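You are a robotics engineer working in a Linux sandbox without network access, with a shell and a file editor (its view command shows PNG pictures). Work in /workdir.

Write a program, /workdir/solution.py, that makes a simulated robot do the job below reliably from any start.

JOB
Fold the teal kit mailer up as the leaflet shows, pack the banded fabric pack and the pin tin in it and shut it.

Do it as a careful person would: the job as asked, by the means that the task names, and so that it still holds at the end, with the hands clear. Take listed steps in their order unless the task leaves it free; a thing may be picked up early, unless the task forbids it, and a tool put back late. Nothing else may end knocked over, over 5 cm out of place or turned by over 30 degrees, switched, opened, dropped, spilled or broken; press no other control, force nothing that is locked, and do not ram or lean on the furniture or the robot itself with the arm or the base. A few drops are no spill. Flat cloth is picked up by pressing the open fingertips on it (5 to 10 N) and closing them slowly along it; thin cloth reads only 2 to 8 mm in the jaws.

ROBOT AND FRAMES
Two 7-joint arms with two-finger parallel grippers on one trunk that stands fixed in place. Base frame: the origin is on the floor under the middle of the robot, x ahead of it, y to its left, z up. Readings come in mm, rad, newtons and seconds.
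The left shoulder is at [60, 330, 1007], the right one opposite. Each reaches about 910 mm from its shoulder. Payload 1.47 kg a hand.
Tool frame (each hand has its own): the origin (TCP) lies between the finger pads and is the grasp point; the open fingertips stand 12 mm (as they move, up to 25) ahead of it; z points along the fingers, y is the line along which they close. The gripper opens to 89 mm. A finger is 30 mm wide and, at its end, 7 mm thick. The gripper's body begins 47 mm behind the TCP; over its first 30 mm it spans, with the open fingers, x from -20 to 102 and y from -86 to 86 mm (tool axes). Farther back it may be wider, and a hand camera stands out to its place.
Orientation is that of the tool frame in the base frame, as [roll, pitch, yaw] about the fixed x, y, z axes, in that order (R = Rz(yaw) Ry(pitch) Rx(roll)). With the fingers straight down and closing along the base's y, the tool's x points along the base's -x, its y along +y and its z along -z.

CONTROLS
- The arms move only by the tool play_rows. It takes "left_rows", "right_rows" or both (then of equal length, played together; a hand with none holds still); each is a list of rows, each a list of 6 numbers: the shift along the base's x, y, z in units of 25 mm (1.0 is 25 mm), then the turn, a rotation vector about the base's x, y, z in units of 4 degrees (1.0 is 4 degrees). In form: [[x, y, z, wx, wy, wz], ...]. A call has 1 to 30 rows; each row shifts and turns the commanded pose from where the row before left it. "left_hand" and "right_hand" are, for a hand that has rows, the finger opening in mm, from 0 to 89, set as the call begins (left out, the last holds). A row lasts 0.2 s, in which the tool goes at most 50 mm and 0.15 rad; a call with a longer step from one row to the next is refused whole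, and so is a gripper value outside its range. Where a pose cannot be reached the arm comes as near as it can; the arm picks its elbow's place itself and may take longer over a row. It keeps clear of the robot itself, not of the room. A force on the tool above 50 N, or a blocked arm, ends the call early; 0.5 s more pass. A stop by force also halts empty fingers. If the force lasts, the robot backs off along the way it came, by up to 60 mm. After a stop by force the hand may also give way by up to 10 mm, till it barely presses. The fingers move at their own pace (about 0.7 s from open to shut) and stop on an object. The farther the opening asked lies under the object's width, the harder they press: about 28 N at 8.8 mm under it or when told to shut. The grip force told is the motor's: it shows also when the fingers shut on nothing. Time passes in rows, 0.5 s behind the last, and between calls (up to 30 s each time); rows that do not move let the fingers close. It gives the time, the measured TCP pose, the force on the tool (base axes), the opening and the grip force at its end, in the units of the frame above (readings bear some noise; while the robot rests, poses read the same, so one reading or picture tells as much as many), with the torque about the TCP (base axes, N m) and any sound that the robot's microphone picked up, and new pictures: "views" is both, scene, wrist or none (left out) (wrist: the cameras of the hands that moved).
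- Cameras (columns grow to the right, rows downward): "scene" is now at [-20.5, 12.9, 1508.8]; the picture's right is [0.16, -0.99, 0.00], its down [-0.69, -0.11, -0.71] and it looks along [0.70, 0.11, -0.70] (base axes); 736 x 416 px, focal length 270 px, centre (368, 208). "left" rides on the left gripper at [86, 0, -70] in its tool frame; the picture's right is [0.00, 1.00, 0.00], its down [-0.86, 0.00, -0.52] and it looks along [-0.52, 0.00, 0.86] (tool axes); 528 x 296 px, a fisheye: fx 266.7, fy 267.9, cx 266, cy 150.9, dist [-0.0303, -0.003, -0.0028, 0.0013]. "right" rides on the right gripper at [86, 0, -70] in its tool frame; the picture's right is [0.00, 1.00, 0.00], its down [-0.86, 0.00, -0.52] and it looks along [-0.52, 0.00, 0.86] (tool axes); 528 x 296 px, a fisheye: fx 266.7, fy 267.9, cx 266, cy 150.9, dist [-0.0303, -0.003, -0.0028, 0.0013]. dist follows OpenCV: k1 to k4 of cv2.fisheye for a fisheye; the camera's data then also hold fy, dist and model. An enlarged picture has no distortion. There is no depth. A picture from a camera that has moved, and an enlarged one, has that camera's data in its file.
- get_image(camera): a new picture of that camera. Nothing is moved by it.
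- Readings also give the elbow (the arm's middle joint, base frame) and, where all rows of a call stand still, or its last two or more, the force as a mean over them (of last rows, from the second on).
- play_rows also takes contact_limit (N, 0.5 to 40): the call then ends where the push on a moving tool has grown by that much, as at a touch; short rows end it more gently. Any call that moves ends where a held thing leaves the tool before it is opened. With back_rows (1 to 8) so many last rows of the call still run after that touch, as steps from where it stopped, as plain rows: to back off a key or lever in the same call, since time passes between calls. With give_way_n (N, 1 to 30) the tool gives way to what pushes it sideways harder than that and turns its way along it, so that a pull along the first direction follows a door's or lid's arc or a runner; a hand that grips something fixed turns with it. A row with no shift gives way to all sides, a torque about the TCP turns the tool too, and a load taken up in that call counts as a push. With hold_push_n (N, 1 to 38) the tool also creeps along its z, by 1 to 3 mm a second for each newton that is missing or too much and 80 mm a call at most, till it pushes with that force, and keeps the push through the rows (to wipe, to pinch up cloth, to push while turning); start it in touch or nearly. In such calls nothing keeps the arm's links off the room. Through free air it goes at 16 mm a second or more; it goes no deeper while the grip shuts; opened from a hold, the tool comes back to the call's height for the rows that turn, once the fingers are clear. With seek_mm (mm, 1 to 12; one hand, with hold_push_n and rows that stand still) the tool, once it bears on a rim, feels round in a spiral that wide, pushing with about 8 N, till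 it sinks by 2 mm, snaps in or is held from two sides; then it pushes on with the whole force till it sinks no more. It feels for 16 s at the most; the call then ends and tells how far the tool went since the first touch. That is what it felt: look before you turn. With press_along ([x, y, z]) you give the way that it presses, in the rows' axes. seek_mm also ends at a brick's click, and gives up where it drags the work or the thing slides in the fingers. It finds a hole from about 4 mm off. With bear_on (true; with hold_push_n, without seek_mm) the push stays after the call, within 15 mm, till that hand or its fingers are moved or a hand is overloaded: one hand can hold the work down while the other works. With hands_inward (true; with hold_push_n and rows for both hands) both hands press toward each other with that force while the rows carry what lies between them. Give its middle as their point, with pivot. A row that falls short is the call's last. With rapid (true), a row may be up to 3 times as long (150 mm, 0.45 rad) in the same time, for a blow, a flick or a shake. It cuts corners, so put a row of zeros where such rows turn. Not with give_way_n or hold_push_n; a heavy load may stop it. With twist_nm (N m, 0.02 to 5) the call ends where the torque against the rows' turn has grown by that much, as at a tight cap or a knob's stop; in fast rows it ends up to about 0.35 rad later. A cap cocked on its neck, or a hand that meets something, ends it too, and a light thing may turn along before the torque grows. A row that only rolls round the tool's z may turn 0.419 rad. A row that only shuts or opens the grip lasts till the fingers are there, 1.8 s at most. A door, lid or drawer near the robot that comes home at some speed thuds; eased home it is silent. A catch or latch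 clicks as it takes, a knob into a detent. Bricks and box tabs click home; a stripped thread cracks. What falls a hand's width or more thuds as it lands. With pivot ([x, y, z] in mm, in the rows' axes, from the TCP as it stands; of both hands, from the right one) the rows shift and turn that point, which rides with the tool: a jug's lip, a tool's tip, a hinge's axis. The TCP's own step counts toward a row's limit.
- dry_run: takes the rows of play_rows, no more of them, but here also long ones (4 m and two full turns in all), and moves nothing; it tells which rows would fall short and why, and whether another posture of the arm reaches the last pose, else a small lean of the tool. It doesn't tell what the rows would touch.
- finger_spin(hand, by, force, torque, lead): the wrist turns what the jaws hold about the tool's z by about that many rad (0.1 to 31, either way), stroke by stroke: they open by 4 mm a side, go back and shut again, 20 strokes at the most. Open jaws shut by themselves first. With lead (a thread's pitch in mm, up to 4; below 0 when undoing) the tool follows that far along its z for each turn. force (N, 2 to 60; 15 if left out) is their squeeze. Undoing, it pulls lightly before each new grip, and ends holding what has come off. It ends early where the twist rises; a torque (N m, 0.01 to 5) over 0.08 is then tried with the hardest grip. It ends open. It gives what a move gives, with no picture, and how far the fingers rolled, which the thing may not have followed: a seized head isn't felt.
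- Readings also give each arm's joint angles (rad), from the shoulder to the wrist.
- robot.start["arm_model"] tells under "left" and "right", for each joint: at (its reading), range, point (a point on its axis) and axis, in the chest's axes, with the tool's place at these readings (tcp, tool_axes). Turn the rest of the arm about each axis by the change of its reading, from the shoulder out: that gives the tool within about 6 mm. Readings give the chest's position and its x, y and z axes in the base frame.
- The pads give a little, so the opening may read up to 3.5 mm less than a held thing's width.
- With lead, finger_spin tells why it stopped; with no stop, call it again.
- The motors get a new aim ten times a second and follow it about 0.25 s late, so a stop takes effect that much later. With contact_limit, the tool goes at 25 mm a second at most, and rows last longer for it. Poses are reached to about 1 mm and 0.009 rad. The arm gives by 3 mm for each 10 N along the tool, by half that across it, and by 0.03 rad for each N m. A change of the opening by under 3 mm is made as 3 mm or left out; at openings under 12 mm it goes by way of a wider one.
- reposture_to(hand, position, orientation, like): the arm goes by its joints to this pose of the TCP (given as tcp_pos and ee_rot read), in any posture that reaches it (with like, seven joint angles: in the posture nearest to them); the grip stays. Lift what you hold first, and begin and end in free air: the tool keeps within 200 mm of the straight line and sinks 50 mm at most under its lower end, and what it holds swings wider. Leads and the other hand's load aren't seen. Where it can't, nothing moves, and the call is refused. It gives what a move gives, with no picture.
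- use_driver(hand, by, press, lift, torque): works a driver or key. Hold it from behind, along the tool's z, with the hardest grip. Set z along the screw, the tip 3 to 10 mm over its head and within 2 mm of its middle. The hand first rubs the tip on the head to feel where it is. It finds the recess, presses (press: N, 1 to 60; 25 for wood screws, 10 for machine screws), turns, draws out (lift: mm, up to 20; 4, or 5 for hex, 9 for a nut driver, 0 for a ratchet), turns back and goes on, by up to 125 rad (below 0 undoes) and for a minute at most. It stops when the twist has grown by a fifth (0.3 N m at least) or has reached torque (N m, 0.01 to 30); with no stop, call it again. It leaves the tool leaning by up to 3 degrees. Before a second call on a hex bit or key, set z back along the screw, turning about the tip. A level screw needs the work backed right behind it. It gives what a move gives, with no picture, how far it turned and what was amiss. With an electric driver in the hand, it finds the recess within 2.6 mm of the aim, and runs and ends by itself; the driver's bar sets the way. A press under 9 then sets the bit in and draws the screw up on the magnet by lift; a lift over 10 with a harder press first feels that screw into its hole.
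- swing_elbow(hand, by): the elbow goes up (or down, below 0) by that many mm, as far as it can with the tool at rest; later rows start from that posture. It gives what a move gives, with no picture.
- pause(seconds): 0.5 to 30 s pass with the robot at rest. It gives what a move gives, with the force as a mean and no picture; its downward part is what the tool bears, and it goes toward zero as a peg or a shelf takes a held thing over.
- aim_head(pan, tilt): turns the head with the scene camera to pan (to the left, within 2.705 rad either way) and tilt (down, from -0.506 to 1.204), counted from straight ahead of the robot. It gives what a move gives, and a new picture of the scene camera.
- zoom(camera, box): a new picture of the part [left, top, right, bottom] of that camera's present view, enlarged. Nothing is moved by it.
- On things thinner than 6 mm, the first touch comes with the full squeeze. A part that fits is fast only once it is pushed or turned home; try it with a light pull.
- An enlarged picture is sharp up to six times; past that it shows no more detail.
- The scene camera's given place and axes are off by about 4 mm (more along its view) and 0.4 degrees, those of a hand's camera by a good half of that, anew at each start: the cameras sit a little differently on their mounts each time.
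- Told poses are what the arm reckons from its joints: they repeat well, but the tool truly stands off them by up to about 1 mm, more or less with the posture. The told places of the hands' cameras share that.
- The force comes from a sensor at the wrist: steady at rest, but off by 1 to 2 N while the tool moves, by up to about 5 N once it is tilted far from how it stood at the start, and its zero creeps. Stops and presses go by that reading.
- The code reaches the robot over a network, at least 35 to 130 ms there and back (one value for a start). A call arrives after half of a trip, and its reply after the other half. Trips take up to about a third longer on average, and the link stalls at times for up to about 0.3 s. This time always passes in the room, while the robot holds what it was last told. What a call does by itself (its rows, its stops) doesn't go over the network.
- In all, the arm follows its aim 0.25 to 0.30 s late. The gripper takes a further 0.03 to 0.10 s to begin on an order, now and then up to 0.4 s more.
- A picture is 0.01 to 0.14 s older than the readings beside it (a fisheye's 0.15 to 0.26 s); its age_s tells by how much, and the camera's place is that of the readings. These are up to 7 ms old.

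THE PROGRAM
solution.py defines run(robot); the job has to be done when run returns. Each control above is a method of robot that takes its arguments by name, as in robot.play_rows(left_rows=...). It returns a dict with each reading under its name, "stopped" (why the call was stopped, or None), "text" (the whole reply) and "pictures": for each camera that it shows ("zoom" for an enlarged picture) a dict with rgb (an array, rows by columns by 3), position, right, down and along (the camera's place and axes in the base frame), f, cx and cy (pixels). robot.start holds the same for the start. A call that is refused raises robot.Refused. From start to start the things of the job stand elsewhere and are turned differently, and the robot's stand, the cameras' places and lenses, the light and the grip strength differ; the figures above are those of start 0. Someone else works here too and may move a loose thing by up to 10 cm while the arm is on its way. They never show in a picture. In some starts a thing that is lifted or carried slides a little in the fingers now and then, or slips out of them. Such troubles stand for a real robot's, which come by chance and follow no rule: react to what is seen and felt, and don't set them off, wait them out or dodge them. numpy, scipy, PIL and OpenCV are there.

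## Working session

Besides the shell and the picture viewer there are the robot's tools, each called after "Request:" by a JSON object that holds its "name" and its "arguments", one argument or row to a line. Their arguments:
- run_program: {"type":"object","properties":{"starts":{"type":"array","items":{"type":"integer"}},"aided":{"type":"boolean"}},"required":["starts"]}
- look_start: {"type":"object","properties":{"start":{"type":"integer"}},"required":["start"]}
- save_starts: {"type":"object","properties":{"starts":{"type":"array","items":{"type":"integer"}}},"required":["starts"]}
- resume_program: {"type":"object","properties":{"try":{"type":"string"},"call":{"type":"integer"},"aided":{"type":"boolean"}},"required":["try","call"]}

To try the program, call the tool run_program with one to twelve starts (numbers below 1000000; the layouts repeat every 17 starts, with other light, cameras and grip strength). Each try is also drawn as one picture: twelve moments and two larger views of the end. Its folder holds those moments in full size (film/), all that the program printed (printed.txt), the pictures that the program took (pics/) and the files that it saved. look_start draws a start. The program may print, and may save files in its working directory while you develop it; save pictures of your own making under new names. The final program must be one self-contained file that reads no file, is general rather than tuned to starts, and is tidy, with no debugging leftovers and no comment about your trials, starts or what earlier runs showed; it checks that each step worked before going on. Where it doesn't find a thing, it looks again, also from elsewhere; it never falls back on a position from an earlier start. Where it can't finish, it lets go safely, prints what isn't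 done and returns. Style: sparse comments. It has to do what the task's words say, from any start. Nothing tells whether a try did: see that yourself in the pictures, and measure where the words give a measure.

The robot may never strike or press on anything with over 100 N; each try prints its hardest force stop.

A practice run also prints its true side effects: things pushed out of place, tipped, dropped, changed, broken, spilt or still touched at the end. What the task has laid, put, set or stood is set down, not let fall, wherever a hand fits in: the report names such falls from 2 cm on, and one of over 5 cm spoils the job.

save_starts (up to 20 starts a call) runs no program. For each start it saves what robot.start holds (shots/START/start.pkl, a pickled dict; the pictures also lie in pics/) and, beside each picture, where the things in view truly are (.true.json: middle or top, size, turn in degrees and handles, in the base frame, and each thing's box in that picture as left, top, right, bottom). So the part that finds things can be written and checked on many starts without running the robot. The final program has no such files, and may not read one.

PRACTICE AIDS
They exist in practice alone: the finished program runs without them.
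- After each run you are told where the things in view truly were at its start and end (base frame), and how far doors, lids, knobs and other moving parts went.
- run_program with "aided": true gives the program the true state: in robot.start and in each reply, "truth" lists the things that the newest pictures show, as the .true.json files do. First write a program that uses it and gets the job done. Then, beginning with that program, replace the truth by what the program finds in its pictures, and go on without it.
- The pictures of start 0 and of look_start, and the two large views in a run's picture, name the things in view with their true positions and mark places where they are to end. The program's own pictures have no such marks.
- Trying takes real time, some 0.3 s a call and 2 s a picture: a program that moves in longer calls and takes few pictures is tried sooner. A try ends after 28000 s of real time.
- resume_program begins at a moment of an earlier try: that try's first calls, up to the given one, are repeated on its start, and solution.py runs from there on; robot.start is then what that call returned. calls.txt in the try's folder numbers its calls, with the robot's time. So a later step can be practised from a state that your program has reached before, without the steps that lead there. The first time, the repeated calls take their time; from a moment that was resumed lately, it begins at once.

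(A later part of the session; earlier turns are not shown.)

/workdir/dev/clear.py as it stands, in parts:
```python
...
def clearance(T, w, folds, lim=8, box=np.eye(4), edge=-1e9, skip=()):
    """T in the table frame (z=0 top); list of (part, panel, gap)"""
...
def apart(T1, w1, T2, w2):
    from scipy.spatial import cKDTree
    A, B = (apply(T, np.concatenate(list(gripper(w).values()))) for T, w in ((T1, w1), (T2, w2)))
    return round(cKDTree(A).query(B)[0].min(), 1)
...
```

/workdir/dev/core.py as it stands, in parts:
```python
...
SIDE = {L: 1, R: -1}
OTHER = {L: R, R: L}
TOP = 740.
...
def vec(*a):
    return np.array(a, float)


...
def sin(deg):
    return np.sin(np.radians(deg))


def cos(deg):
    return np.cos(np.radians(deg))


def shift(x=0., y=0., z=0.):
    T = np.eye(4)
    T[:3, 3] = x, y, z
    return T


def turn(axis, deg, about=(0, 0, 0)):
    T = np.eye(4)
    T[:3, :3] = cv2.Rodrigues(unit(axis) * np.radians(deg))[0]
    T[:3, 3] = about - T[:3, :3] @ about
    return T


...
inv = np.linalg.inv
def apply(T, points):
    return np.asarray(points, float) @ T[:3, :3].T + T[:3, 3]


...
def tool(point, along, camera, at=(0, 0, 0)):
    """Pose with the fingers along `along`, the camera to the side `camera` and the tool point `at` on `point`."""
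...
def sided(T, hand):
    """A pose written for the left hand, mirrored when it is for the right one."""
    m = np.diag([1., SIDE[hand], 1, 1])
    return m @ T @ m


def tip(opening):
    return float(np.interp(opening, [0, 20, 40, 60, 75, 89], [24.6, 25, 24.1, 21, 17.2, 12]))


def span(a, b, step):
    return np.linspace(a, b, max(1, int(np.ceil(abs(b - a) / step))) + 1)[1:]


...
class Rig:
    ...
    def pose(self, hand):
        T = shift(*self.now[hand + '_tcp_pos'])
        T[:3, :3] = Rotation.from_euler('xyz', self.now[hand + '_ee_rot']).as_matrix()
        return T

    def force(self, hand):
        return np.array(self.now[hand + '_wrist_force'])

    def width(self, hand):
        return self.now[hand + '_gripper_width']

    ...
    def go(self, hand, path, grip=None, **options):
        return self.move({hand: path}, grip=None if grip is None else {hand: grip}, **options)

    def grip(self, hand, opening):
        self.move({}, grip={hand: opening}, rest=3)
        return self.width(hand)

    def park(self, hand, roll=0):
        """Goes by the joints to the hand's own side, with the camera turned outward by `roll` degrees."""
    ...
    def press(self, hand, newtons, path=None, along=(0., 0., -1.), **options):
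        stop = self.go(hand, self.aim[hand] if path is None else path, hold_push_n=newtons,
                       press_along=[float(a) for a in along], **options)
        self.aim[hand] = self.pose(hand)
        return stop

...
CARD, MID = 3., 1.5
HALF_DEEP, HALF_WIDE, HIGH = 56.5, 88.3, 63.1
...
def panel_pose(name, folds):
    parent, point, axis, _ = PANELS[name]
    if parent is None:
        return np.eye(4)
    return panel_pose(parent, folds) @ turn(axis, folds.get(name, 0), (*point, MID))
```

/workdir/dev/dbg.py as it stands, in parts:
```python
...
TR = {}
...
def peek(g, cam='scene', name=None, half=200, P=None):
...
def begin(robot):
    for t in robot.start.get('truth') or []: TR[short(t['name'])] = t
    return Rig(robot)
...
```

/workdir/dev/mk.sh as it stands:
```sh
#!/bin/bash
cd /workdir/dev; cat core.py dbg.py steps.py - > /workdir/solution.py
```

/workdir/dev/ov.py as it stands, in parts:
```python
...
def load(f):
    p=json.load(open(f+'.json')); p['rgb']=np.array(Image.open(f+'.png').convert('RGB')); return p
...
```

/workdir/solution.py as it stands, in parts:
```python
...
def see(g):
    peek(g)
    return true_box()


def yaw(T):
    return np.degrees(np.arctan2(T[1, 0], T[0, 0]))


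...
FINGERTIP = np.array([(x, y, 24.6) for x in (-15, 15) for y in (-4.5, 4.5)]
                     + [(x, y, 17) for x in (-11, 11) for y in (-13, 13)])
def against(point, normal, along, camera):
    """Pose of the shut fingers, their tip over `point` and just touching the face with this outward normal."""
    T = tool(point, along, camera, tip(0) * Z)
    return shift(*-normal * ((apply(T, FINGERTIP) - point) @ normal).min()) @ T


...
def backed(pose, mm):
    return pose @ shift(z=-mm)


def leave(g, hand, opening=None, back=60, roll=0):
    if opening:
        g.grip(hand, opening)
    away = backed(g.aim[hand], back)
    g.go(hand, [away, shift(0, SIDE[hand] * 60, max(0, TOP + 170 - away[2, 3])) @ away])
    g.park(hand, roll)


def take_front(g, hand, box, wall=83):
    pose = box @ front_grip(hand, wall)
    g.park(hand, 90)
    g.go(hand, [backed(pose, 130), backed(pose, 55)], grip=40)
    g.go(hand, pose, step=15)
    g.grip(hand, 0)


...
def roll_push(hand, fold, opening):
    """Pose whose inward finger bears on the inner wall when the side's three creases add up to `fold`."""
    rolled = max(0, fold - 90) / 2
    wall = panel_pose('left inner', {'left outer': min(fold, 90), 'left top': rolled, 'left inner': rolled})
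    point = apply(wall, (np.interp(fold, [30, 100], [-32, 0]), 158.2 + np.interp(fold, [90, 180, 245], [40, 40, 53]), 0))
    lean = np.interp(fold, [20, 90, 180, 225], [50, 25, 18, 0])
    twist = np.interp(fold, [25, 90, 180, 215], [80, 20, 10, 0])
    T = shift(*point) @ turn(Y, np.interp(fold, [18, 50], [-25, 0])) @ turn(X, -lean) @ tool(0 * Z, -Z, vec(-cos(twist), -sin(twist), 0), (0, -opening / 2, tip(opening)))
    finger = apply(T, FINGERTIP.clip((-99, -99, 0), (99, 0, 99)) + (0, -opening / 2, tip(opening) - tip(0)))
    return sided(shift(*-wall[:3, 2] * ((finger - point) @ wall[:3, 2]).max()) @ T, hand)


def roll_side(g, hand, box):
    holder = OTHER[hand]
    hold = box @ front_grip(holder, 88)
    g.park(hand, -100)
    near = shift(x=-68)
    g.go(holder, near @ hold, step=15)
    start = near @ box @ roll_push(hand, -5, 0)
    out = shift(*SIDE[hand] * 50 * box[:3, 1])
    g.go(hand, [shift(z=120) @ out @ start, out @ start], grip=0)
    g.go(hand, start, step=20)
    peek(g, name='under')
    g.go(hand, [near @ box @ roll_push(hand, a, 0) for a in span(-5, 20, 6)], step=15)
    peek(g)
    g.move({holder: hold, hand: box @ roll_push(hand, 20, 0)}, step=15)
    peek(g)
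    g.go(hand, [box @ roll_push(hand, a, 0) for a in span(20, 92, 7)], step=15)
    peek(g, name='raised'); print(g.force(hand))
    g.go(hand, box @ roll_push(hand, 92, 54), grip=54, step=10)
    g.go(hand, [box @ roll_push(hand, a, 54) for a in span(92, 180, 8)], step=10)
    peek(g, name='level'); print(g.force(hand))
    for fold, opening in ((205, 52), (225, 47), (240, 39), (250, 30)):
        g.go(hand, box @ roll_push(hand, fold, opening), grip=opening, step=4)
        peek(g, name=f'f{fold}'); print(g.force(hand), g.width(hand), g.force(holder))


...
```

```bash
cd /workdir/dev; python3 - <<'EOF'
s=open('steps.py').read()
s=s.replace("158.2 + np.interp(fold, [90, 180, 245], [40, 40, 53])","158.2 + np.interp(fold, [90, 180, 245, 250, 270], [40, 40, 55, 56, 50])")
s=s.replace("(240, 39), (250, 30))","(240, 40), (250, 31))")
s=s.replace("""        peek(g, name=f'f{fold}'); print(g.force(hand), g.width(hand), g.force(holder))
""","""    peek(g)
    g.go(hand, box @ roll_push(hand, 270, 10), grip=0, step=3, rest=4)
    peek(g, name='pinched'); print(g.force(hand), g.width(hand), g.now[hand + '_gripper_force'])
    g.grip(hand, 26)
    seat(g, hand, box)


def seat(g, hand, box):
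    top = box @ sided(tool(vec(0, 84, HIGH + CARD), -Z, -X, tip(0) * Z), hand)
    g.go(hand, shift(z=18) @ top, step=20)
    g.grip(hand, 0)
    g.go(hand, shift(z=4) @ top, step=7)
    for n in (10, 20, 30):
        g.press(hand, n, rest=7); print(g.now['text'][-200:] if n == 30 else '')
        peek(g); print(g.force(hand), g.pose(hand)[:3, 3])
    g.go(hand, shift(z=60) @ g.aim[hand])
    g.aim[hand] = g.pose(hand)
    peek(g, name='seated')
""")
open('steps.py','w').write(s)
EOF
./mk.sh <<'EOF'
def run(robot):
    g=begin(robot); home=shift(472,0,TOP)
    peek(g)
    seat(g,L,home)
    leave(g,L); leave(g,R,40)
    print('CALL',g.n)
    box=see(g); take_front(g,L,box,87)
    roll_side(g,R,home)
    leave(g,R); leave(g,L,40)
    print('CALL',g.n)
    peek(g,name='tray')
EOF
```

```text
(no output)
```

Request:
{"name": "resume_program", "arguments": {
  "try": "runs/033_start4",
  "call": 224,
  "aided": true
}}

```text
start 4: the program ran to its end; ended at 708 s after 61 calls; force stops 0; side effects: none; picture: runs/034_start4/film.png
truly, at the start (base frame, mm): teal kit mailer middle [630.0, -135.0, 741.0], turned 17.0 degrees; banded fabric pack middle [552.0, 222.0, 749.0], turned -69.0 degrees; teal kit mailer inside top [628.0, -132.0, 743.0], turned 17.0 degrees; pin tin middle [632.0, -372.0, 749.0], turned -121.0 degrees; teal kit mailer left lid wing middle [483.0, 3.0, 741.0], turned to 0.0 degrees (shut 90.0, open 0.0); teal kit mailer tuck flap middle [555.0, 111.0, 741.0], turned to -0.0 degrees (shut 90.0, open 0.0); teal kit mailer lid middle [579.0, 32.0, 741.0], turned to -0.0 degrees (shut 90.0, open 0.0); teal kit mailer left inner wall middle [448.0, -190.0, 741.0], turned to 0.0 degrees (shut 90.0, open 0.0); teal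 kit mailer left wall top middle [481.0, -180.0, 741.0], turned to 0.0 degrees (shut 90.0, open 0.0); teal kit mailer left outer wall middle [515.0, -170.0, 741.0], turned to -0.0 degrees (shut 90.0, open 0.0); teal kit mailer left back ear middle [499.0, -84.0, 741.0], turned to 0.0 degrees (shut 90.0, open 0.0); teal kit mailer left front ear middle [549.0, -250.0, 741.0], turned to -0.0 degrees (shut 90.0, open 0.0); teal kit mailer back wall middle [604.0, -51.0, 741.0], turned to -0.0 degrees (shut 90.0, open 0.0); teal kit mailer right lid wing middle [675.0, 61.0, 741.0], turned to 0.0 degrees (shut 90.0, open 0.0); teal kit mailer right back ear middle [710.0, -21.0, 741.0], turned to 0.0 degrees (shut 90.0, open 0.0); teal kit mailer front wall middle [655.0, -219.0, 741.0], turned to 0.0 degrees (shut 90.0, open 0.0)
truly, at the end (base frame, mm): teal kit mailer middle [472.0, 0.0, 741.0], turned -90.0 degrees; banded fabric pack middle [557.0, 284.0, 749.0], turned -24.0 degrees; teal kit mailer inside top [476.0, 0.0, 743.0], turned -90.0 degrees; pin tin middle [632.0, -372.0, 749.0], turned -121.0 degrees; teal kit mailer left lid wing middle [530.0, 101.0, 860.0], turned to 1.1 degrees (shut 90.0, open 0.0); teal kit mailer right lid wing middle [530.0, -100.0, 860.0], turned to 0.7 degrees (shut 90.0, open 0.0); teal kit mailer left wall top middle [472.0, 86.0, 804.0], turned to 92.5 degrees (shut 90.0, open 0.0); teal kit mailer right wall top middle [472.0, -85.0, 804.0], turned to 93.0 degrees (shut 90.0, open 0.0); teal kit mailer left front ear middle [440.0, 85.0, 772.0], turned to 89.5 degrees (shut 90.0, open 0.0); teal kit mailer left outer wall middle [472.0, 89.0, 773.0], turned to 89.6 degrees (shut 90.0, open 0.0); teal kit mailer right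 outer wall middle [472.0, -88.0, 773.0], turned to 89.6 degrees (shut 90.0, open 0.0); teal kit mailer left inner wall middle [472.0, 82.0, 773.0], turned to 86.9 degrees (shut 90.0, open 0.0); teal kit mailer right inner wall middle [472.0, -81.0, 773.0], turned to 86.4 degrees (shut 90.0, open 0.0); teal kit mailer left back ear middle [504.0, 85.0, 772.0], turned to 89.5 degrees (shut 90.0, open 0.0); teal kit mailer tuck flap middle [531.0, 0.0, 942.0], turned to 0.1 degrees (shut 90.0, open 0.0); teal kit mailer lid middle [530.0, 0.0, 859.0], turned to 0.1 degrees (shut 90.0, open 0.0)
truly, parts that move: teal kit mailer left lid wing turns from 90 (shut) to 0 (open) degrees: 0 at the start, 0 to 1.2 on the way, 1.1 at the end; teal kit mailer tuck flap turns from 90 (shut) to 0 (open) degrees: -0 at the start, -0 to 0.1 on the way, 0.1 at the end; teal kit mailer lid turns from 90 (shut) to 0 (open) degrees: -0 at the start, -0 to 0.4 on the way, 0.1 at the end; teal kit mailer left inner wall turns from 90 (shut) to 0 (open) degrees: 0 at the start, 0 to 106.9 on the way, 86.9 at the end; teal kit mailer left wall top turns from 90 (shut) to 0 (open) degrees: 0 at the start, 0 to 93.8 on the way, 92.5 at the end; teal kit mailer left outer wall turns from 90 (shut) to 0 (open) degrees: -0 at the start, -0 to 90.4 on the way, 89.6 at the end; teal kit mailer left back ear turns from 90 (shut) to 0 (open) degrees: 0 at the start, 0 to 90.1 on the way, 89.5 at the end; teal kit mailer left front ear turns from 90 (shut) to 0 (open) degrees: -0 at the start, -0 to 90.1 on the way, 89.5 at the end
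 tilt 0 bac=87 fro=88 lbear=90 lfear=90 linn=86 lout=90 ltop=94 rbear=80 rfear=82
[-10.3   6.3  30.3] [472.5  82.1 829.8]
    seated box [472.0, -1.0, 742.0] -90.0 tilt 0 fro=88 lbear=90 lfear=90 linn=87 lout=90 ltop=93 rbear=80 rfear=82
        back~ lid 88
CALL 17
     box [472.0, -1.0, 741.0] -90.0 tilt 0 lbear=90 lfear=90 linn=87 lout=90 ltop=93 rbear=80 rfear=82
        back~ left wing 88
    under box [404.0, 2.0, 742.0] -90.0 tilt 1 bac=88 fro=89 lbear=90 lfear=90 linn=87 lout=90 ltop=93 rfear=82 rout=2
     box [405.0, 0.0, 743.0] -90.0 tilt 1 bac=88 fro=89 lbear=90 lfear=90 linn=87 lout=90 ltop=93 rfear=82 rinn=7 rout=15 rtop=8
     box [473.0, 0.0, 743.0] -90.0 tilt 1 bac=88 fro=89 lbear=90 lfear=90 linn=87 lout=90 ltop=93 rfear=82 rinn=7 rout=14 rtop=8
    raised box [472.0, 0.0, 742.0] -90.0 tilt 0 fro=88 lbear=90 lfear=90 linn=87 lout=90 ltop=93 rbear=89 rfear=89 rinn=5 rout=85 rtop=6
[ 0.2 -1.5  0.3]
    level box [473.0, 0.0, 742.0] -90.0 tilt 0 fro=88 lbear=90 lfear=90 linn=87 lout=90 ltop=93 rbear=90 rfear=90 rinn=12 rout=90 rtop=71
[-0.5 -1.7  2.3]
     box [472.0, 0.0, 742.0] -90.0 tilt 0 bac=88 fro=88 lbear=90 lfear=90 linn=87 lout=90 ltop=93 rbear=90 rfear=90 rinn=58 rout=90 rtop=99
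    pinched box [472.0, 1.0, 742.0] -90.0 tilt 0 fro=88 lbear=90 lfear=90 linn=87 lout=90 ltop=92 rbear=90 rfear=90 rinn=106 rout=90 rtop=74
[ 1.5 -3.2  2.5] 9.2 22.4
#48 t691 r p[473.  -82.7 830.5] F[-2.3 -3.  10.1] w0.0 
     heard: click, click

     box [472.0, 0.0, 742.0] -90.0 tilt 0 fro=88 lbear=90 lfear=90 linn=87 lout=90 ltop=92 rbear=90 rfear=90 rinn=97 rout=90 rtop=82
[-2.3 -3.  10.1] [473.  -82.7 830.5]

     box [472.0, 0.0, 742.0] -90.0 tilt 0 fro=88 lbear=90 lfear=90 linn=87 lout=90 ltop=92 rbear=90 rfear=90 rinn=88 rout=90 rtop=92
[-3.2 -6.2 20.8] [473.  -82.  829.6]
ht joints allow a turn about the tool's z of: [5.411, -1.222]
chest position: [-0.7, 0.0, 1006.9]
chest axes: [[1.0, 0.0, 0.0005], [0.0, 1.0, 0.0], [-0.0005, 0.0, 1.0]]
head pan, tilt: [-0.005, 0.874]
     box [472.0, 0.0, 742.0] -90.0 tilt 0 fro=88 lbear=90 lfear=90 linn=87 lout=90 ltop=92 rbear=90 rfear=90 rinn=86 rout=90 rtop=94
[-5.  -7.5 29.7] [473.  -81.9 829.4]
    seated box [472.0, 0.0, 742.0] -90.0 tilt 0 fro=88 lbear=90 lfear=90 linn=87 lout=90 ltop=92 rfear=90 rinn=86 rout=90 rtop=93
        back~ lid 89
CALL 60
    tray box [472.0, 0.0, 741.0] -90.0 tilt 0 lbear=90 lfear=90 linn=87 lout=90 ltop=92 rbear=90 rfear=90 rinn=86 rout=90 rtop=93
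        back~ left wing 89
```

```bash
cd /workdir; head -14 runs/034_start4/printed.txt | cut -c1-170
tail -3 runs/034_start4/calls.txt; cat shots/4/*scene*.true.json 2>/dev/null | head -c 1500; ls shots/4 shots/4/pics
```

```text
     box [472.0, -1.0, 742.0] -90.0 tilt 0 bac=85 fro=88 lbear=90 lfear=90 linn=103 lout=90 ltop=76 rbear=80 rfear=82
#5 t632 l p[472.2  83.  831.1] F[-3.3  1.8  9.7] w0.0 
     heard: click, click

     box [472.0, -1.0, 741.0] -90.0 tilt 0 bac=87 fro=88 lbear=90 lfear=90 linn=98 lout=90 ltop=81 rbear=80 rfear=82
[-3.3  1.8  9.7] [472.2  83.  831.1]

     box [472.0, -1.0, 741.0] -90.0 tilt 0 bac=87 fro=88 lbear=90 lfear=90 linn=92 lout=90 ltop=89 rbear=80 rfear=82
[-6.1  3.2 18.5] [472.3  82.5 830.3]
ts allow a turn about the tool's z of: [1.222, -5.411]
chest position: [-0.7, 0.1, 1006.9]
chest axes: [[1.0, 0.0, 0.0006], [0.0, 1.0, -0.0001], [-0.0006, 0.0001, 1.0]]
head pan, tilt: [-0.005, 0.874]
     box [472.0, -1.0, 741.0] -90.0 tilt 0 bac=87 fro=88 lbear=90 lfear=90 linn=86 lout=90 ltop=94 rbear=80 rfear=82
283 705.5 s play_rows
284 708.0 s reposture_to
285 708.1 s zoom
shots/4:
pics
start.pkl

shots/4/pics:
000_left.json
000_left.png
000_left.true.json
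000_right.json
000_right.png
000_right.true.json
000_scene.json
000_scene.png
000_scene.true.json
```

View /workdir/runs/034_start4/tray.png

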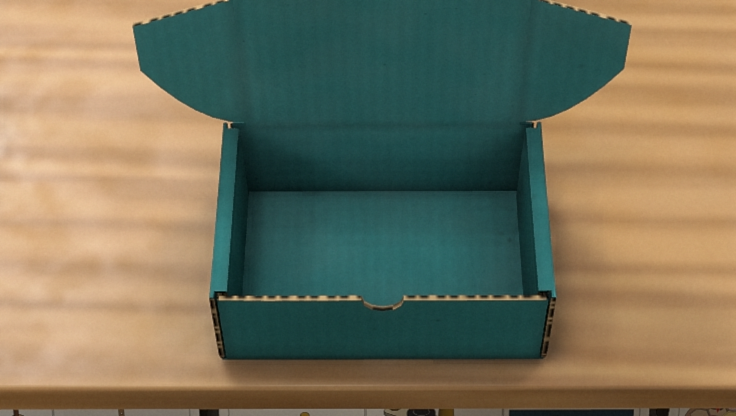

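```bash
cd /workdir; python3 - <<'EOF'
import json
for s in (0,4):
  d=json.load(open(f'shots/{s}/pics/000_scene.true.json'))
  for t in (d if isinstance(d,list) else d.get('things',d)):
    if any(k in t['name'] for k in ('pack','tin','inside','goal')) or t['name']=='teal kit mailer' or 'tuck' in t['name']: print(t)
EOF
ls pics runs/002*/ | head -40; grep -l . runs/*/leaf*.png 2>/dev/null; find . -iname '*leaf*'
```

```text
{'name': 'teal kit mailer', 'centre': [599.0, 100.0, 741.0], 'size': [176.0, 113.0, 3.0], 'yaw': -86.0, 'tilt': 0, 'foot_top_z': [740.0, 743.0], 'box': [343, 226, 394, 254]}
{'name': 'banded fabric pack', 'centre': [642.0, 407.0, 749.0], 'size': [100.0, 52.0, 18.0], 'yaw': -108.0, 'tilt': 0, 'foot_top_z': [740.0, 758.0], 'box': [279, 210, 307, 229]}
{'name': 'teal kit mailer inside', 'top': [603.0, 100.0, 743.0], 'size': [132.0, 86.0], 'yaw': -86.0}
{'name': 'pin tin', 'centre': [687.0, -251.0, 749.0], 'size': [62.0, 42.0, 18.0], 'yaw': -109.0, 'tilt': 0, 'foot_top_z': [740.0, 758.0], 'box': [457, 224, 477, 239]}
{'name': 'teal kit mailer', 'centre': [630.0, -135.0, 741.0], 'size': [176.0, 113.0, 3.0], 'yaw': 17.0, 'tilt': 0, 'foot_top_z': [740.0, 743.0], 'box': [385, 183, 434, 227]}
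{'name': 'banded fabric pack', 'centre': [552.0, 222.0, 749.0], 'size': [100.0, 52.0, 18.0], 'yaw': -69.0, 'tilt': 0, 'foot_top_z': [740.0, 758.0], 'box': [285, 210, 318, 232]}
{'name': 'teal kit mailer inside', 'top': [628.0, -132.0, 743.0], 'size': [132.0, 86.0], 'yaw': 17.0}
{'name': 'pin tin', 'centre': [632.0, -372.0, 749.0], 'size': [62.0, 42.0, 18.0], 'yaw': -121.0, 'tilt': 0, 'foot_top_z': [740.0, 758.0], 'box': [466, 194, 488, 211]}
{'name': 'teal kit mailer tuck flap', 'centre': [555.0, 111.0, 741.0], 'handles': [[550.0, 130.0, 741.0]], 'moves': 'turns', 'axis': [0.96, 0.29, 0.0], 'pivot': [563.0, 84.0, 741.0], 'now': -0.0, 'shut_open': [90.0, 0.0], 'box': [324, 204, 349, 240]}
pics:

runs/002_start0/:
calls.txt
film
film.png
pics
printed.txt
solution.py
```

```bash
cd /workdir/dev
cat >> steps.py <<'EOF'


ITEMS = {L: ('pack', 100, 52, 32), R: ('tin', 62, 42, -40)}


def item_grip(width):
    return tool(6 * Z, vec(sin(9), 0, -cos(9)), -X, tip(width) * Z)


def see_item(g, hand):
    t = TR[ITEMS[hand][0]]
    return shift(*t['centre'][:2], TOP) @ turn(Z, t['yaw'])


def pack_item(g, hand, box):
    name, length, width, v = ITEMS[hand]
    s = SIDE[hand]
    item = see_item(g, hand)
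    if (s * yaw(item) - 10) % 360 > 180:
        item = item @ turn(Z, 180)
    grip = item_grip(width)
    g.park(hand, -90)
    g.go(hand, [shift(z=130) @ item @ grip, shift(z=40) @ item @ grip], grip=width + 28)
    g.go(hand, item @ grip, step=12)
    print('width', g.grip(hand, width - 7), g.now[hand + '_gripper_force'])
    g.go(hand, shift(z=130) @ item @ grip, step=25)
    print('weight', g.force(hand))
    place = lambda u, h: box @ shift(u, v, CARD + h) @ turn(X, 10 * s, (0, -s * width / 2, 0)) @ grip
    side = box @ shift(-30, s * 220, 130)
    g.go(hand, [side @ turn(Z, s * 45) @ grip, box @ shift(-12, v, 130) @ grip, place(-8, 72)], step=30)
    peek(g, hand, name + '_over')
    g.go(hand, [place(6 if hand == L else 4, 70), place(4, 60), place(4, 6)], step=8)
    peek(g); print(g.force(hand))
    print(g.go(hand, place(4, -3), step=2, contact_limit=3), g.pose(hand)[:3, 3], g.force(hand))
    g.aim[hand] = g.pose(hand)
    g.grip(hand, width + 7)
    g.go(hand, box @ shift(-8, -s * 10, 60) @ inv(box) @ g.aim[hand], step=15)
    g.go(hand, shift(-20, 0, 100) @ g.aim[hand])
    g.park(hand, -90)
    peek(g, name=name + '_in'); print(TR[name])


def tuck_grip(hand, fold=0, lean=15):
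    grip = tool(vec(234, 20, MID), vec(-cos(lean), -sin(lean), 0), Y, (15 * np.sign(lean), 0, tip(0)))
    return sided(panel_pose('tuck', {'back': 89, 'tuck': fold}) @ grip, hand)


def wing_push(hand, angle):
    wing = panel_pose('left wing', {'back': 89, 'left wing': angle})
    point = apply(wing, (184, 77.3 + np.interp(angle, [0, 50, 100, 160], [34, 30, 32, 38]), 0))
    return sided(against(point, -wing[:3, 2], vec(np.interp(angle, [-15, 60, 160], [-.25, 0, .3]), -1, -.45), X), hand)


def fold_wing(g, hand, box, most=155):
    holder = OTHER[hand]
    hold = box @ tuck_grip(holder)
    g.park(holder, 90)
    g.go(holder, [shift(z=110) @ hold, backed(hold, 65)], grip=55)
    g.go(holder, hold, step=20)
    print('tuck', g.grip(holder, 0))
    g.go(holder, shift(z=-1.5) @ hold, rest=1)
    g.park(hand)
    start = box @ wing_push(hand, -18)
    g.go(hand, [backed(start, 130), backed(start, 50)], grip=0)
    g.go(hand, start, step=20)
    peek(g); print(g.force(holder))
    g.go(hand, [box @ wing_push(hand, a) for a in span(-18, most, 9)], step=12, rest=3)
    peek(g, name=hand + 'wing'); print(g.force(hand), g.force(holder))
    g.go(hand, [box @ wing_push(hand, a) for a in span(most, 60, 12)], step=12)
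    g.go(hand, backed(g.aim[hand], 100))
    peek(g)
EOF
cat > /tmp/a.py <<'EOF'
from clear import *
exec(open('steps.py').read())
F={'front':88,'back':89}
for h in SIDE:
    F.update({f'{h} front ear':90,f'{h} back ear':90,f'{h} outer':90,f'{h} top':92,f'{h} inner':88})
for h in SIDE:
    name, length, width, v = ITEMS[h]; s=SIDE[h]
    for hh in (0,20):
        T=shift(4, v, CARD+hh) @ turn(X, 10 * s, (0, -s * width / 2, 0)) @ item_grip(width)
        print(name,hh,clearance(T,width+7,F,8))
def contact(T,name,F):
    q=apply(inv(panel_pose(name,F))@T,FINGERTIP); return q[np.argmax(q[:,2])][:2]
for f in (-18,0,30,60,85,95,110,130,155,165):
    T=wing_push(L,f); G={**F,'left wing':f}
    print(f,T[:3,3],contact(T,'left wing',G)-(119.6,77.3),clearance(T,0,G,8,skip=['left wing']), apart(T,0,tuck_grip(R),3),np.linalg.norm(apply(shift(472,0,740)@T,(0,0,-252))-(60,330,1007)).round())
G={**F,'left wing':85,'right wing':85}
for lean in (15,30):
  for f in (0,60,90,108):
    T=tuck_grip(L,f,lean); print(lean,f,T[:3,3],clearance(T,3,{**G,'tuck':f},10,skip=['tuck']),apply(shift(472,0,740)@T,(0,0,-252)))
EOF
PYTHONPATH=$PYTHONPATH:. python3 /tmp/a.py
```

```text
pack 0 pad/table:6.3 pad/base:3.3 link/left top:4.7 link/left inner:4.7
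pack 20 
tin 0 pad/table:6.3 pad/base:3.3 finger/right inner:5.7 link/right outer:5.8 link/right top:2.2 link/right inner:2.2
tin 20 finger/right inner:5.7
-18 [ 90.7 126.3 138.4] [61.4 34.1]  108.0 560.0
0 [ 79.5 133.4 138.6] [69.3 34.6]  112.8 538.0
30 [ 58.  134.4 139.1] [68.8 38.6]  112.4 495.0
60 [ 37.7 124.1 139.4] [68.2 42.5]  103.6 451.0
85 [ 26.3 108.  139.6] [67.8 46.1]  90.8 422.0
95 [ 24.4 100.2 139.6] [69.4 17.1]  84.6 413.0
110 [ 22.1  94.4 139.6] [69.6 19.1]  80.4 401.0
130 [ 20.6  84.8 139.5] [69.9 23.3]  73.3 387.0
155 [ 24.1  70.9 139.2] [70.3 30. ]  62.3 376.0
165 [ 28.   66.1 139.1] [70.4 32.6]  58.2 377.0
15 0 [ 60.1  11.9 206.6] pad/lid:3.6 [ 536.3   77.1 1190. ]
15 60 [ 31.6  11.9 190.8] pad/lid:3.6 [ 295.    77.1 1056.2]
15 90 [ 27.   11.9 174.6] pad/lid:3.3 [255.6  77.1 918.9]
15 108 [ 28.4  11.9 164.6] pad/lid:1.3 finger/lid:6.8 [267.6  77.1 833.4]
30 0 [ 60.1  19.3 207.8] pad/lid:3.6 [ 535.9  145.3 1166. ]
30 60 [ 30.6  19.3 191.4] pad/lid:3.6 [ 315.6  145.3 1043.8]
30 90 [ 25.8  19.3 174.7] pad/lid:3.3 [279.6 145.3 918.5]
30 108 [ 27.3  19.3 164.2] pad/lid:1.3 finger/lid:7.3 [290.6 145.3 840.4]
```

```bash
cd /workdir; ls dev; cat dev/core.py; cat dev/dbg.py
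```

```text
clear.py
core.py
dbg.py
lib.py
mk.sh
mont.py
ov.py
steps.py
vis.py
import cv2
import numpy as np
from scipy.spatial.transform import Rotation

L, R = 'left', 'right'
SIDE = {L: 1, R: -1}
OTHER = {L: R, R: L}
TOP = 740.
PARK = np.array([400., 360, 980])


class Trouble(Exception):
    pass


def vec(*a):
    return np.array(a, float)


def unit(a):
    a = np.asarray(a, float)
    return a / np.linalg.norm(a)


def sin(deg):
    return np.sin(np.radians(deg))


def cos(deg):
    return np.cos(np.radians(deg))


def shift(x=0., y=0., z=0.):
    T = np.eye(4)
    T[:3, 3] = x, y, z
    return T


def turn(axis, deg, about=(0, 0, 0)):
    T = np.eye(4)
    T[:3, :3] = cv2.Rodrigues(unit(axis) * np.radians(deg))[0]
    T[:3, 3] = about - T[:3, :3] @ about
    return T


X, Y, Z = np.eye(3)
inv = np.linalg.inv


def apply(T, points):
    return np.asarray(points, float) @ T[:3, :3].T + T[:3, 3]


def rotvec(M):
    return Rotation.from_matrix(M[:3, :3]).as_rotvec()


def tool(point, along, camera, at=(0, 0, 0)):
    """Pose with the fingers along `along`, the camera to the side `camera` and the tool point `at` on `point`."""
    z = unit(along)
    x = unit(camera - z * np.dot(camera, z))
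    T = np.eye(4)
    T[:3, :3] = np.column_stack([x, np.cross(z, x), z])
    T[:3, 3] = point - T[:3, :3] @ at
    return T


def sided(T, hand):
    """A pose written for the left hand, mirrored when it is for the right one."""
    m = np.diag([1., SIDE[hand], 1, 1])
    return m @ T @ m


def tip(opening):
    return float(np.interp(opening, [0, 20, 40, 60, 75, 89], [24.6, 25, 24.1, 21, 17.2, 12]))


def span(a, b, step):
    return np.linspace(a, b, max(1, int(np.ceil(abs(b - a) / step))) + 1)[1:]


def between(a, b, step, angle):
    d, w = (b - a)[:3, 3], rotvec(b[:3, :3] @ a[:3, :3].T)
    n = max(1, int(np.ceil(max(np.linalg.norm(d) / step, np.linalg.norm(w) / angle) - 1e-6)))
    return n, d / n, w / n


class Rig:
    def __init__(self, robot):
        self.robot, self.now, self.heard = robot, dict(robot.start), ''
        self.aim = {h: self.pose(h) for h in SIDE}

    def call(self, name, **args):
        reply = getattr(self.robot, name)(**args)
        self.now.update(reply)
        return reply

    def pose(self, hand):
        T = shift(*self.now[hand + '_tcp_pos'])
        T[:3, :3] = Rotation.from_euler('xyz', self.now[hand + '_ee_rot']).as_matrix()
        return T

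    def force(self, hand):
        return np.array(self.now[hand + '_wrist_force'])

    def width(self, hand):
        return self.now[hand + '_gripper_width']

    def move(self, paths, step=40, angle=.13, grip=None, rest=0, **options):
        """Plays {hand: poses}; gives the reason if the robot stopped early."""
        grip = grip or {}
        rows = {h: [] for h in {**paths, **grip}}
        for h, path in paths.items():
            for goal in np.reshape(path, (-1, 4, 4)):
                n, d, w = between(self.aim[h], goal, step, angle)
                rows[h] += [np.r_[d / 25, np.degrees(w) / 4].tolist()] * n
                self.aim[h] = goal
        count = max(1, max(map(len, rows.values())) + rest)
        for i in range(0, count, 30):
            args = {h + '_rows': (r + [[0.] * 6] * count)[i:min(count, i + 30)] for h, r in rows.items()}
            args.update({h + '_hand': float(w) for h, w in grip.items() if i == 0})
            reply = self.call('play_rows', **args, **options)
            short = 'out of reach' in reply['text']
            if reply['stopped'] or short:
                self.aim.update({h: self.pose(h) for h in rows})
                if short:
                    raise Trouble('a pose is out of reach')
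                return reply['stopped']

    def go(self, hand, path, grip=None, **options):
        return self.move({hand: path}, grip=None if grip is None else {hand: grip}, **options)

    def grip(self, hand, opening):
        self.move({}, grip={hand: opening}, rest=3)
        return self.width(hand)

    def park(self, hand, roll=0):
        """Goes by the joints to the hand's own side, with the camera turned outward by `roll` degrees."""
        s = SIDE[hand]
        goal = sided(tool(PARK, -Z, vec(cos(roll), sin(roll), 0)), hand)
        self.call('reposture_to', hand=hand, position=goal[:3, 3].tolist(),
                  orientation=Rotation.from_matrix(goal[:3, :3]).as_euler('xyz').tolist(),
                  like=[.3 * s, -.4, -.4 * s, 2.4, -.2 * s, 1.1, float(s * np.radians(roll))])
        self.aim[hand] = goal

    def press(self, hand, newtons, path=None, along=(0., 0., -1.), **options):
        stop = self.go(hand, self.aim[hand] if path is None else path, hold_push_n=newtons,
                       press_along=[float(a) for a in along], **options)
        self.aim[hand] = self.pose(hand)
        return stop

    def wait(self, seconds):
        for _ in range(int(np.ceil(seconds / 30))):
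            self.call('pause', seconds=seconds / np.ceil(seconds / 30))


# The blank in its own frame: x to the lid, y to the left, z up from the table. Each panel is given
# with its parent, a point and the direction of its crease, and its outline.
CARD, MID = 3., 1.5
HALF_DEEP, HALF_WIDE, HIGH = 56.5, 88.3, 63.1


def both(half):
    return half + [(u, -v) for u, v in half[::-1]]


PANELS = {
    'base': (None, None, None, both([(-56.5, 88.3), (56.5, 88.3)])),
    'front': ('base', (-56.5, 0), Y, both([(-109.5, 0), (-112.4, 7.1), (-119.5, 10), (-119.5, 85), (-56.5, 85)])),
    'back': ('base', (56.5, 0), -Y, both([(56.5, 85), (119.6, 85)])),
    'lid': ('back', (119.6, 0), -Y, both([(119.6, 77.3), (229.1, 77.3)])),
    'tuck': ('lid', (229.1, 0), -Y, both([(229.1, 72), (266, 72), (276, 69.3), (283.3, 62), (286, 52)])),
}
for _hand, _s in SIDE.items():
    for _name, _parent, _v, _outline in (
            ('front ear', 'front', 85, [(-59, 85), (-117, 85), (-116, 112), (-102, 137), (-59, 137)]),
            ('back ear', 'back', 85, [(59, 85), (117, 85), (116, 112), (102, 137), (59, 137)]),
            ('outer', 'base', 88.3, [(-57.7, 88.3), (57.7, 88.3), (57.7, 151.4), (-57.7, 151.4)]),
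            ('top', _hand + ' outer', 151.4, [(-57.7, 151.4), (57.7, 151.4), (57.7, 158.2), (-57.7, 158.2)]),
            ('inner', _hand + ' top', 158.2, [(-53.7, 158.2), (53.7, 158.2), (51, 220.2), (-51, 220.2)]),
            ('wing', 'lid', 77.3, [(120.5, 77.3), (135, 102), (150, 116), (170, 130), (206, 130), (223, 77.3)])):
        PANELS[f'{_hand} {_name}'] = (_parent, (0, _s * _v), _s * X, [(u, _s * v) for u, v in _outline])


def panel_pose(name, folds):
    parent, point, axis, _ = PANELS[name]
    if parent is None:
        return np.eye(4)
    return panel_pose(parent, folds) @ turn(axis, folds.get(name, 0), (*point, MID))


np.set_printoptions(precision=1, suppress=True, linewidth=200)
from PIL import Image
TR = {}
def short(n):
    n = n.replace('teal kit mailer', '').strip() or 'base'
    for a, b in (('wall top', 'top'), (' wall', ''), ('lid wing', 'wing'), ('tuck flap', 'tuck'), ('banded fabric ', ''), ('pin ', '')): n = n.replace(a, b)
    return n
_call = Rig.call
VERB = [0]
def call(s, name, **a):
    r = _call(s, name, **a); s.n = getattr(s, 'n', 0) + 1
    for t in r.get('truth') or []: TR[short(t['name'])] = t
    if name in ('get_image', 'zoom', 'dry_run'): return r
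    hs = [h for h in SIDE if h + '_rows' in a or a.get('hand') == h]
    ex = [l for l in r['text'].split('\n') if not l.startswith(('left_', 'right_', 'time', 'chest', 'head pan', 'left joints', 'right joints', 'taken'))]
    if VERB[0] or [e for e in ex if "changed by as much" not in e and "still press" not in e]:
        for h in hs:
            print(f"#{s.n} t{r['time']:.0f} {h[0]} p{s.pose(h)[:3,3]} F{s.force(h)} w{s.width(h)}", np.round(r[h + '_joint angles'], 1) if VERB[0] > 1 or name == 'reposture_to' else '')
        if ex: print('    ', ' | '.join(ex)[:260])
    return r
Rig.call = call
def project_(pic, P):
    d = np.atleast_2d(P) - np.array(pic['position'])
    c = d @ np.array([pic['right'], pic['down'], pic['along']]).T
    if pic.get('model') == 'fisheye':
        r = np.hypot(c[:,0], c[:,1]); t = np.arctan2(r, c[:,2]); k = pic['dist']
        td = t*(1+k[0]*t**2+k[1]*t**4+k[2]*t**6+k[3]*t**8)
        return np.c_[pic['cx']+pic['f']*td*c[:,0]/r, pic['cy']+pic['fy']*td*c[:,1]/r]
    return np.c_[pic['cx']+pic['f']*c[:,0]/c[:,2], pic['cy']+pic.get('fy',pic['f'])*c[:,1]/c[:,2]]
def true_box():
    m = TR['base']
    return shift(*m['centre'][:2], 740) @ turn(Z, m['yaw'] + 90)
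def peek(g, cam='scene', name=None, half=200, P=None):
    if cam == 'scene' and getattr(g, 'spic', None) is not None:
        pic = g.spic
        P = vec(*TR['base']['centre'][:2], 800) if P is None else P
        c = project_(pic, P)[0]; hw = half * pic['f'] / np.linalg.norm(P - pic['position']); hh = hw * 416 / 736
        r = g.call('zoom', camera='scene', box=[int(x) for x in (max(0, c[0]-hw), max(0, c[1]-hh), min(736, c[0]+hw), min(416, c[1]+hh))]); out = r['pictures']['zoom']
    else:
        r = g.call('get_image', camera=cam); out = r['pictures'][cam]
        if cam == 'scene': g.spic = out
    if name: Image.fromarray(out['rgb']).save(name + '.png')
    b = TR['base']
    print('   ', name or '', 'box', b['centre'], b['yaw'], 'tilt', b['tilt'], ' '.join(''.join(w[0] for w in short(t['name']).split()[:-1]) + short(t['name']).split()[-1][:3] + '=%d' % round(t['now']) for t in sorted(r['truth'], key=lambda t: t['name']) if 'now' in t and abs(t['now']) > 1.5))
    seen = {short(t['name']): t for t in r['truth']}
    if 'back' not in seen:
        for n in ('lid', 'left back ear', 'right back ear', 'left wing'):
            if n in seen and ('ear' not in n or abs(seen[n]['now']) < 8):
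                p = apply(inv(true_box()), seen[n]['centre']); print('        back~', n, round(np.degrees(np.arctan2(p[2] - 1.5, p[0] - 56.5)))); break
    return out
def begin(robot):
    for t in robot.start.get('truth') or []: TR[short(t['name'])] = t
    return Rig(robot)
def dry(g, hand, path, label=''):
    a = g.aim[hand]; rows = []
    for T in path:
        rows.append(np.r_[(T - a)[:3, 3] / 25, np.degrees(rotvec(T[:3, :3] @ a[:3, :3].T)) / 4].tolist()); a = T
    t = g.robot.dry_run(**{hand + '_rows': rows})['text']
    print(label, t.replace('\n', ' | ')[:330])
```

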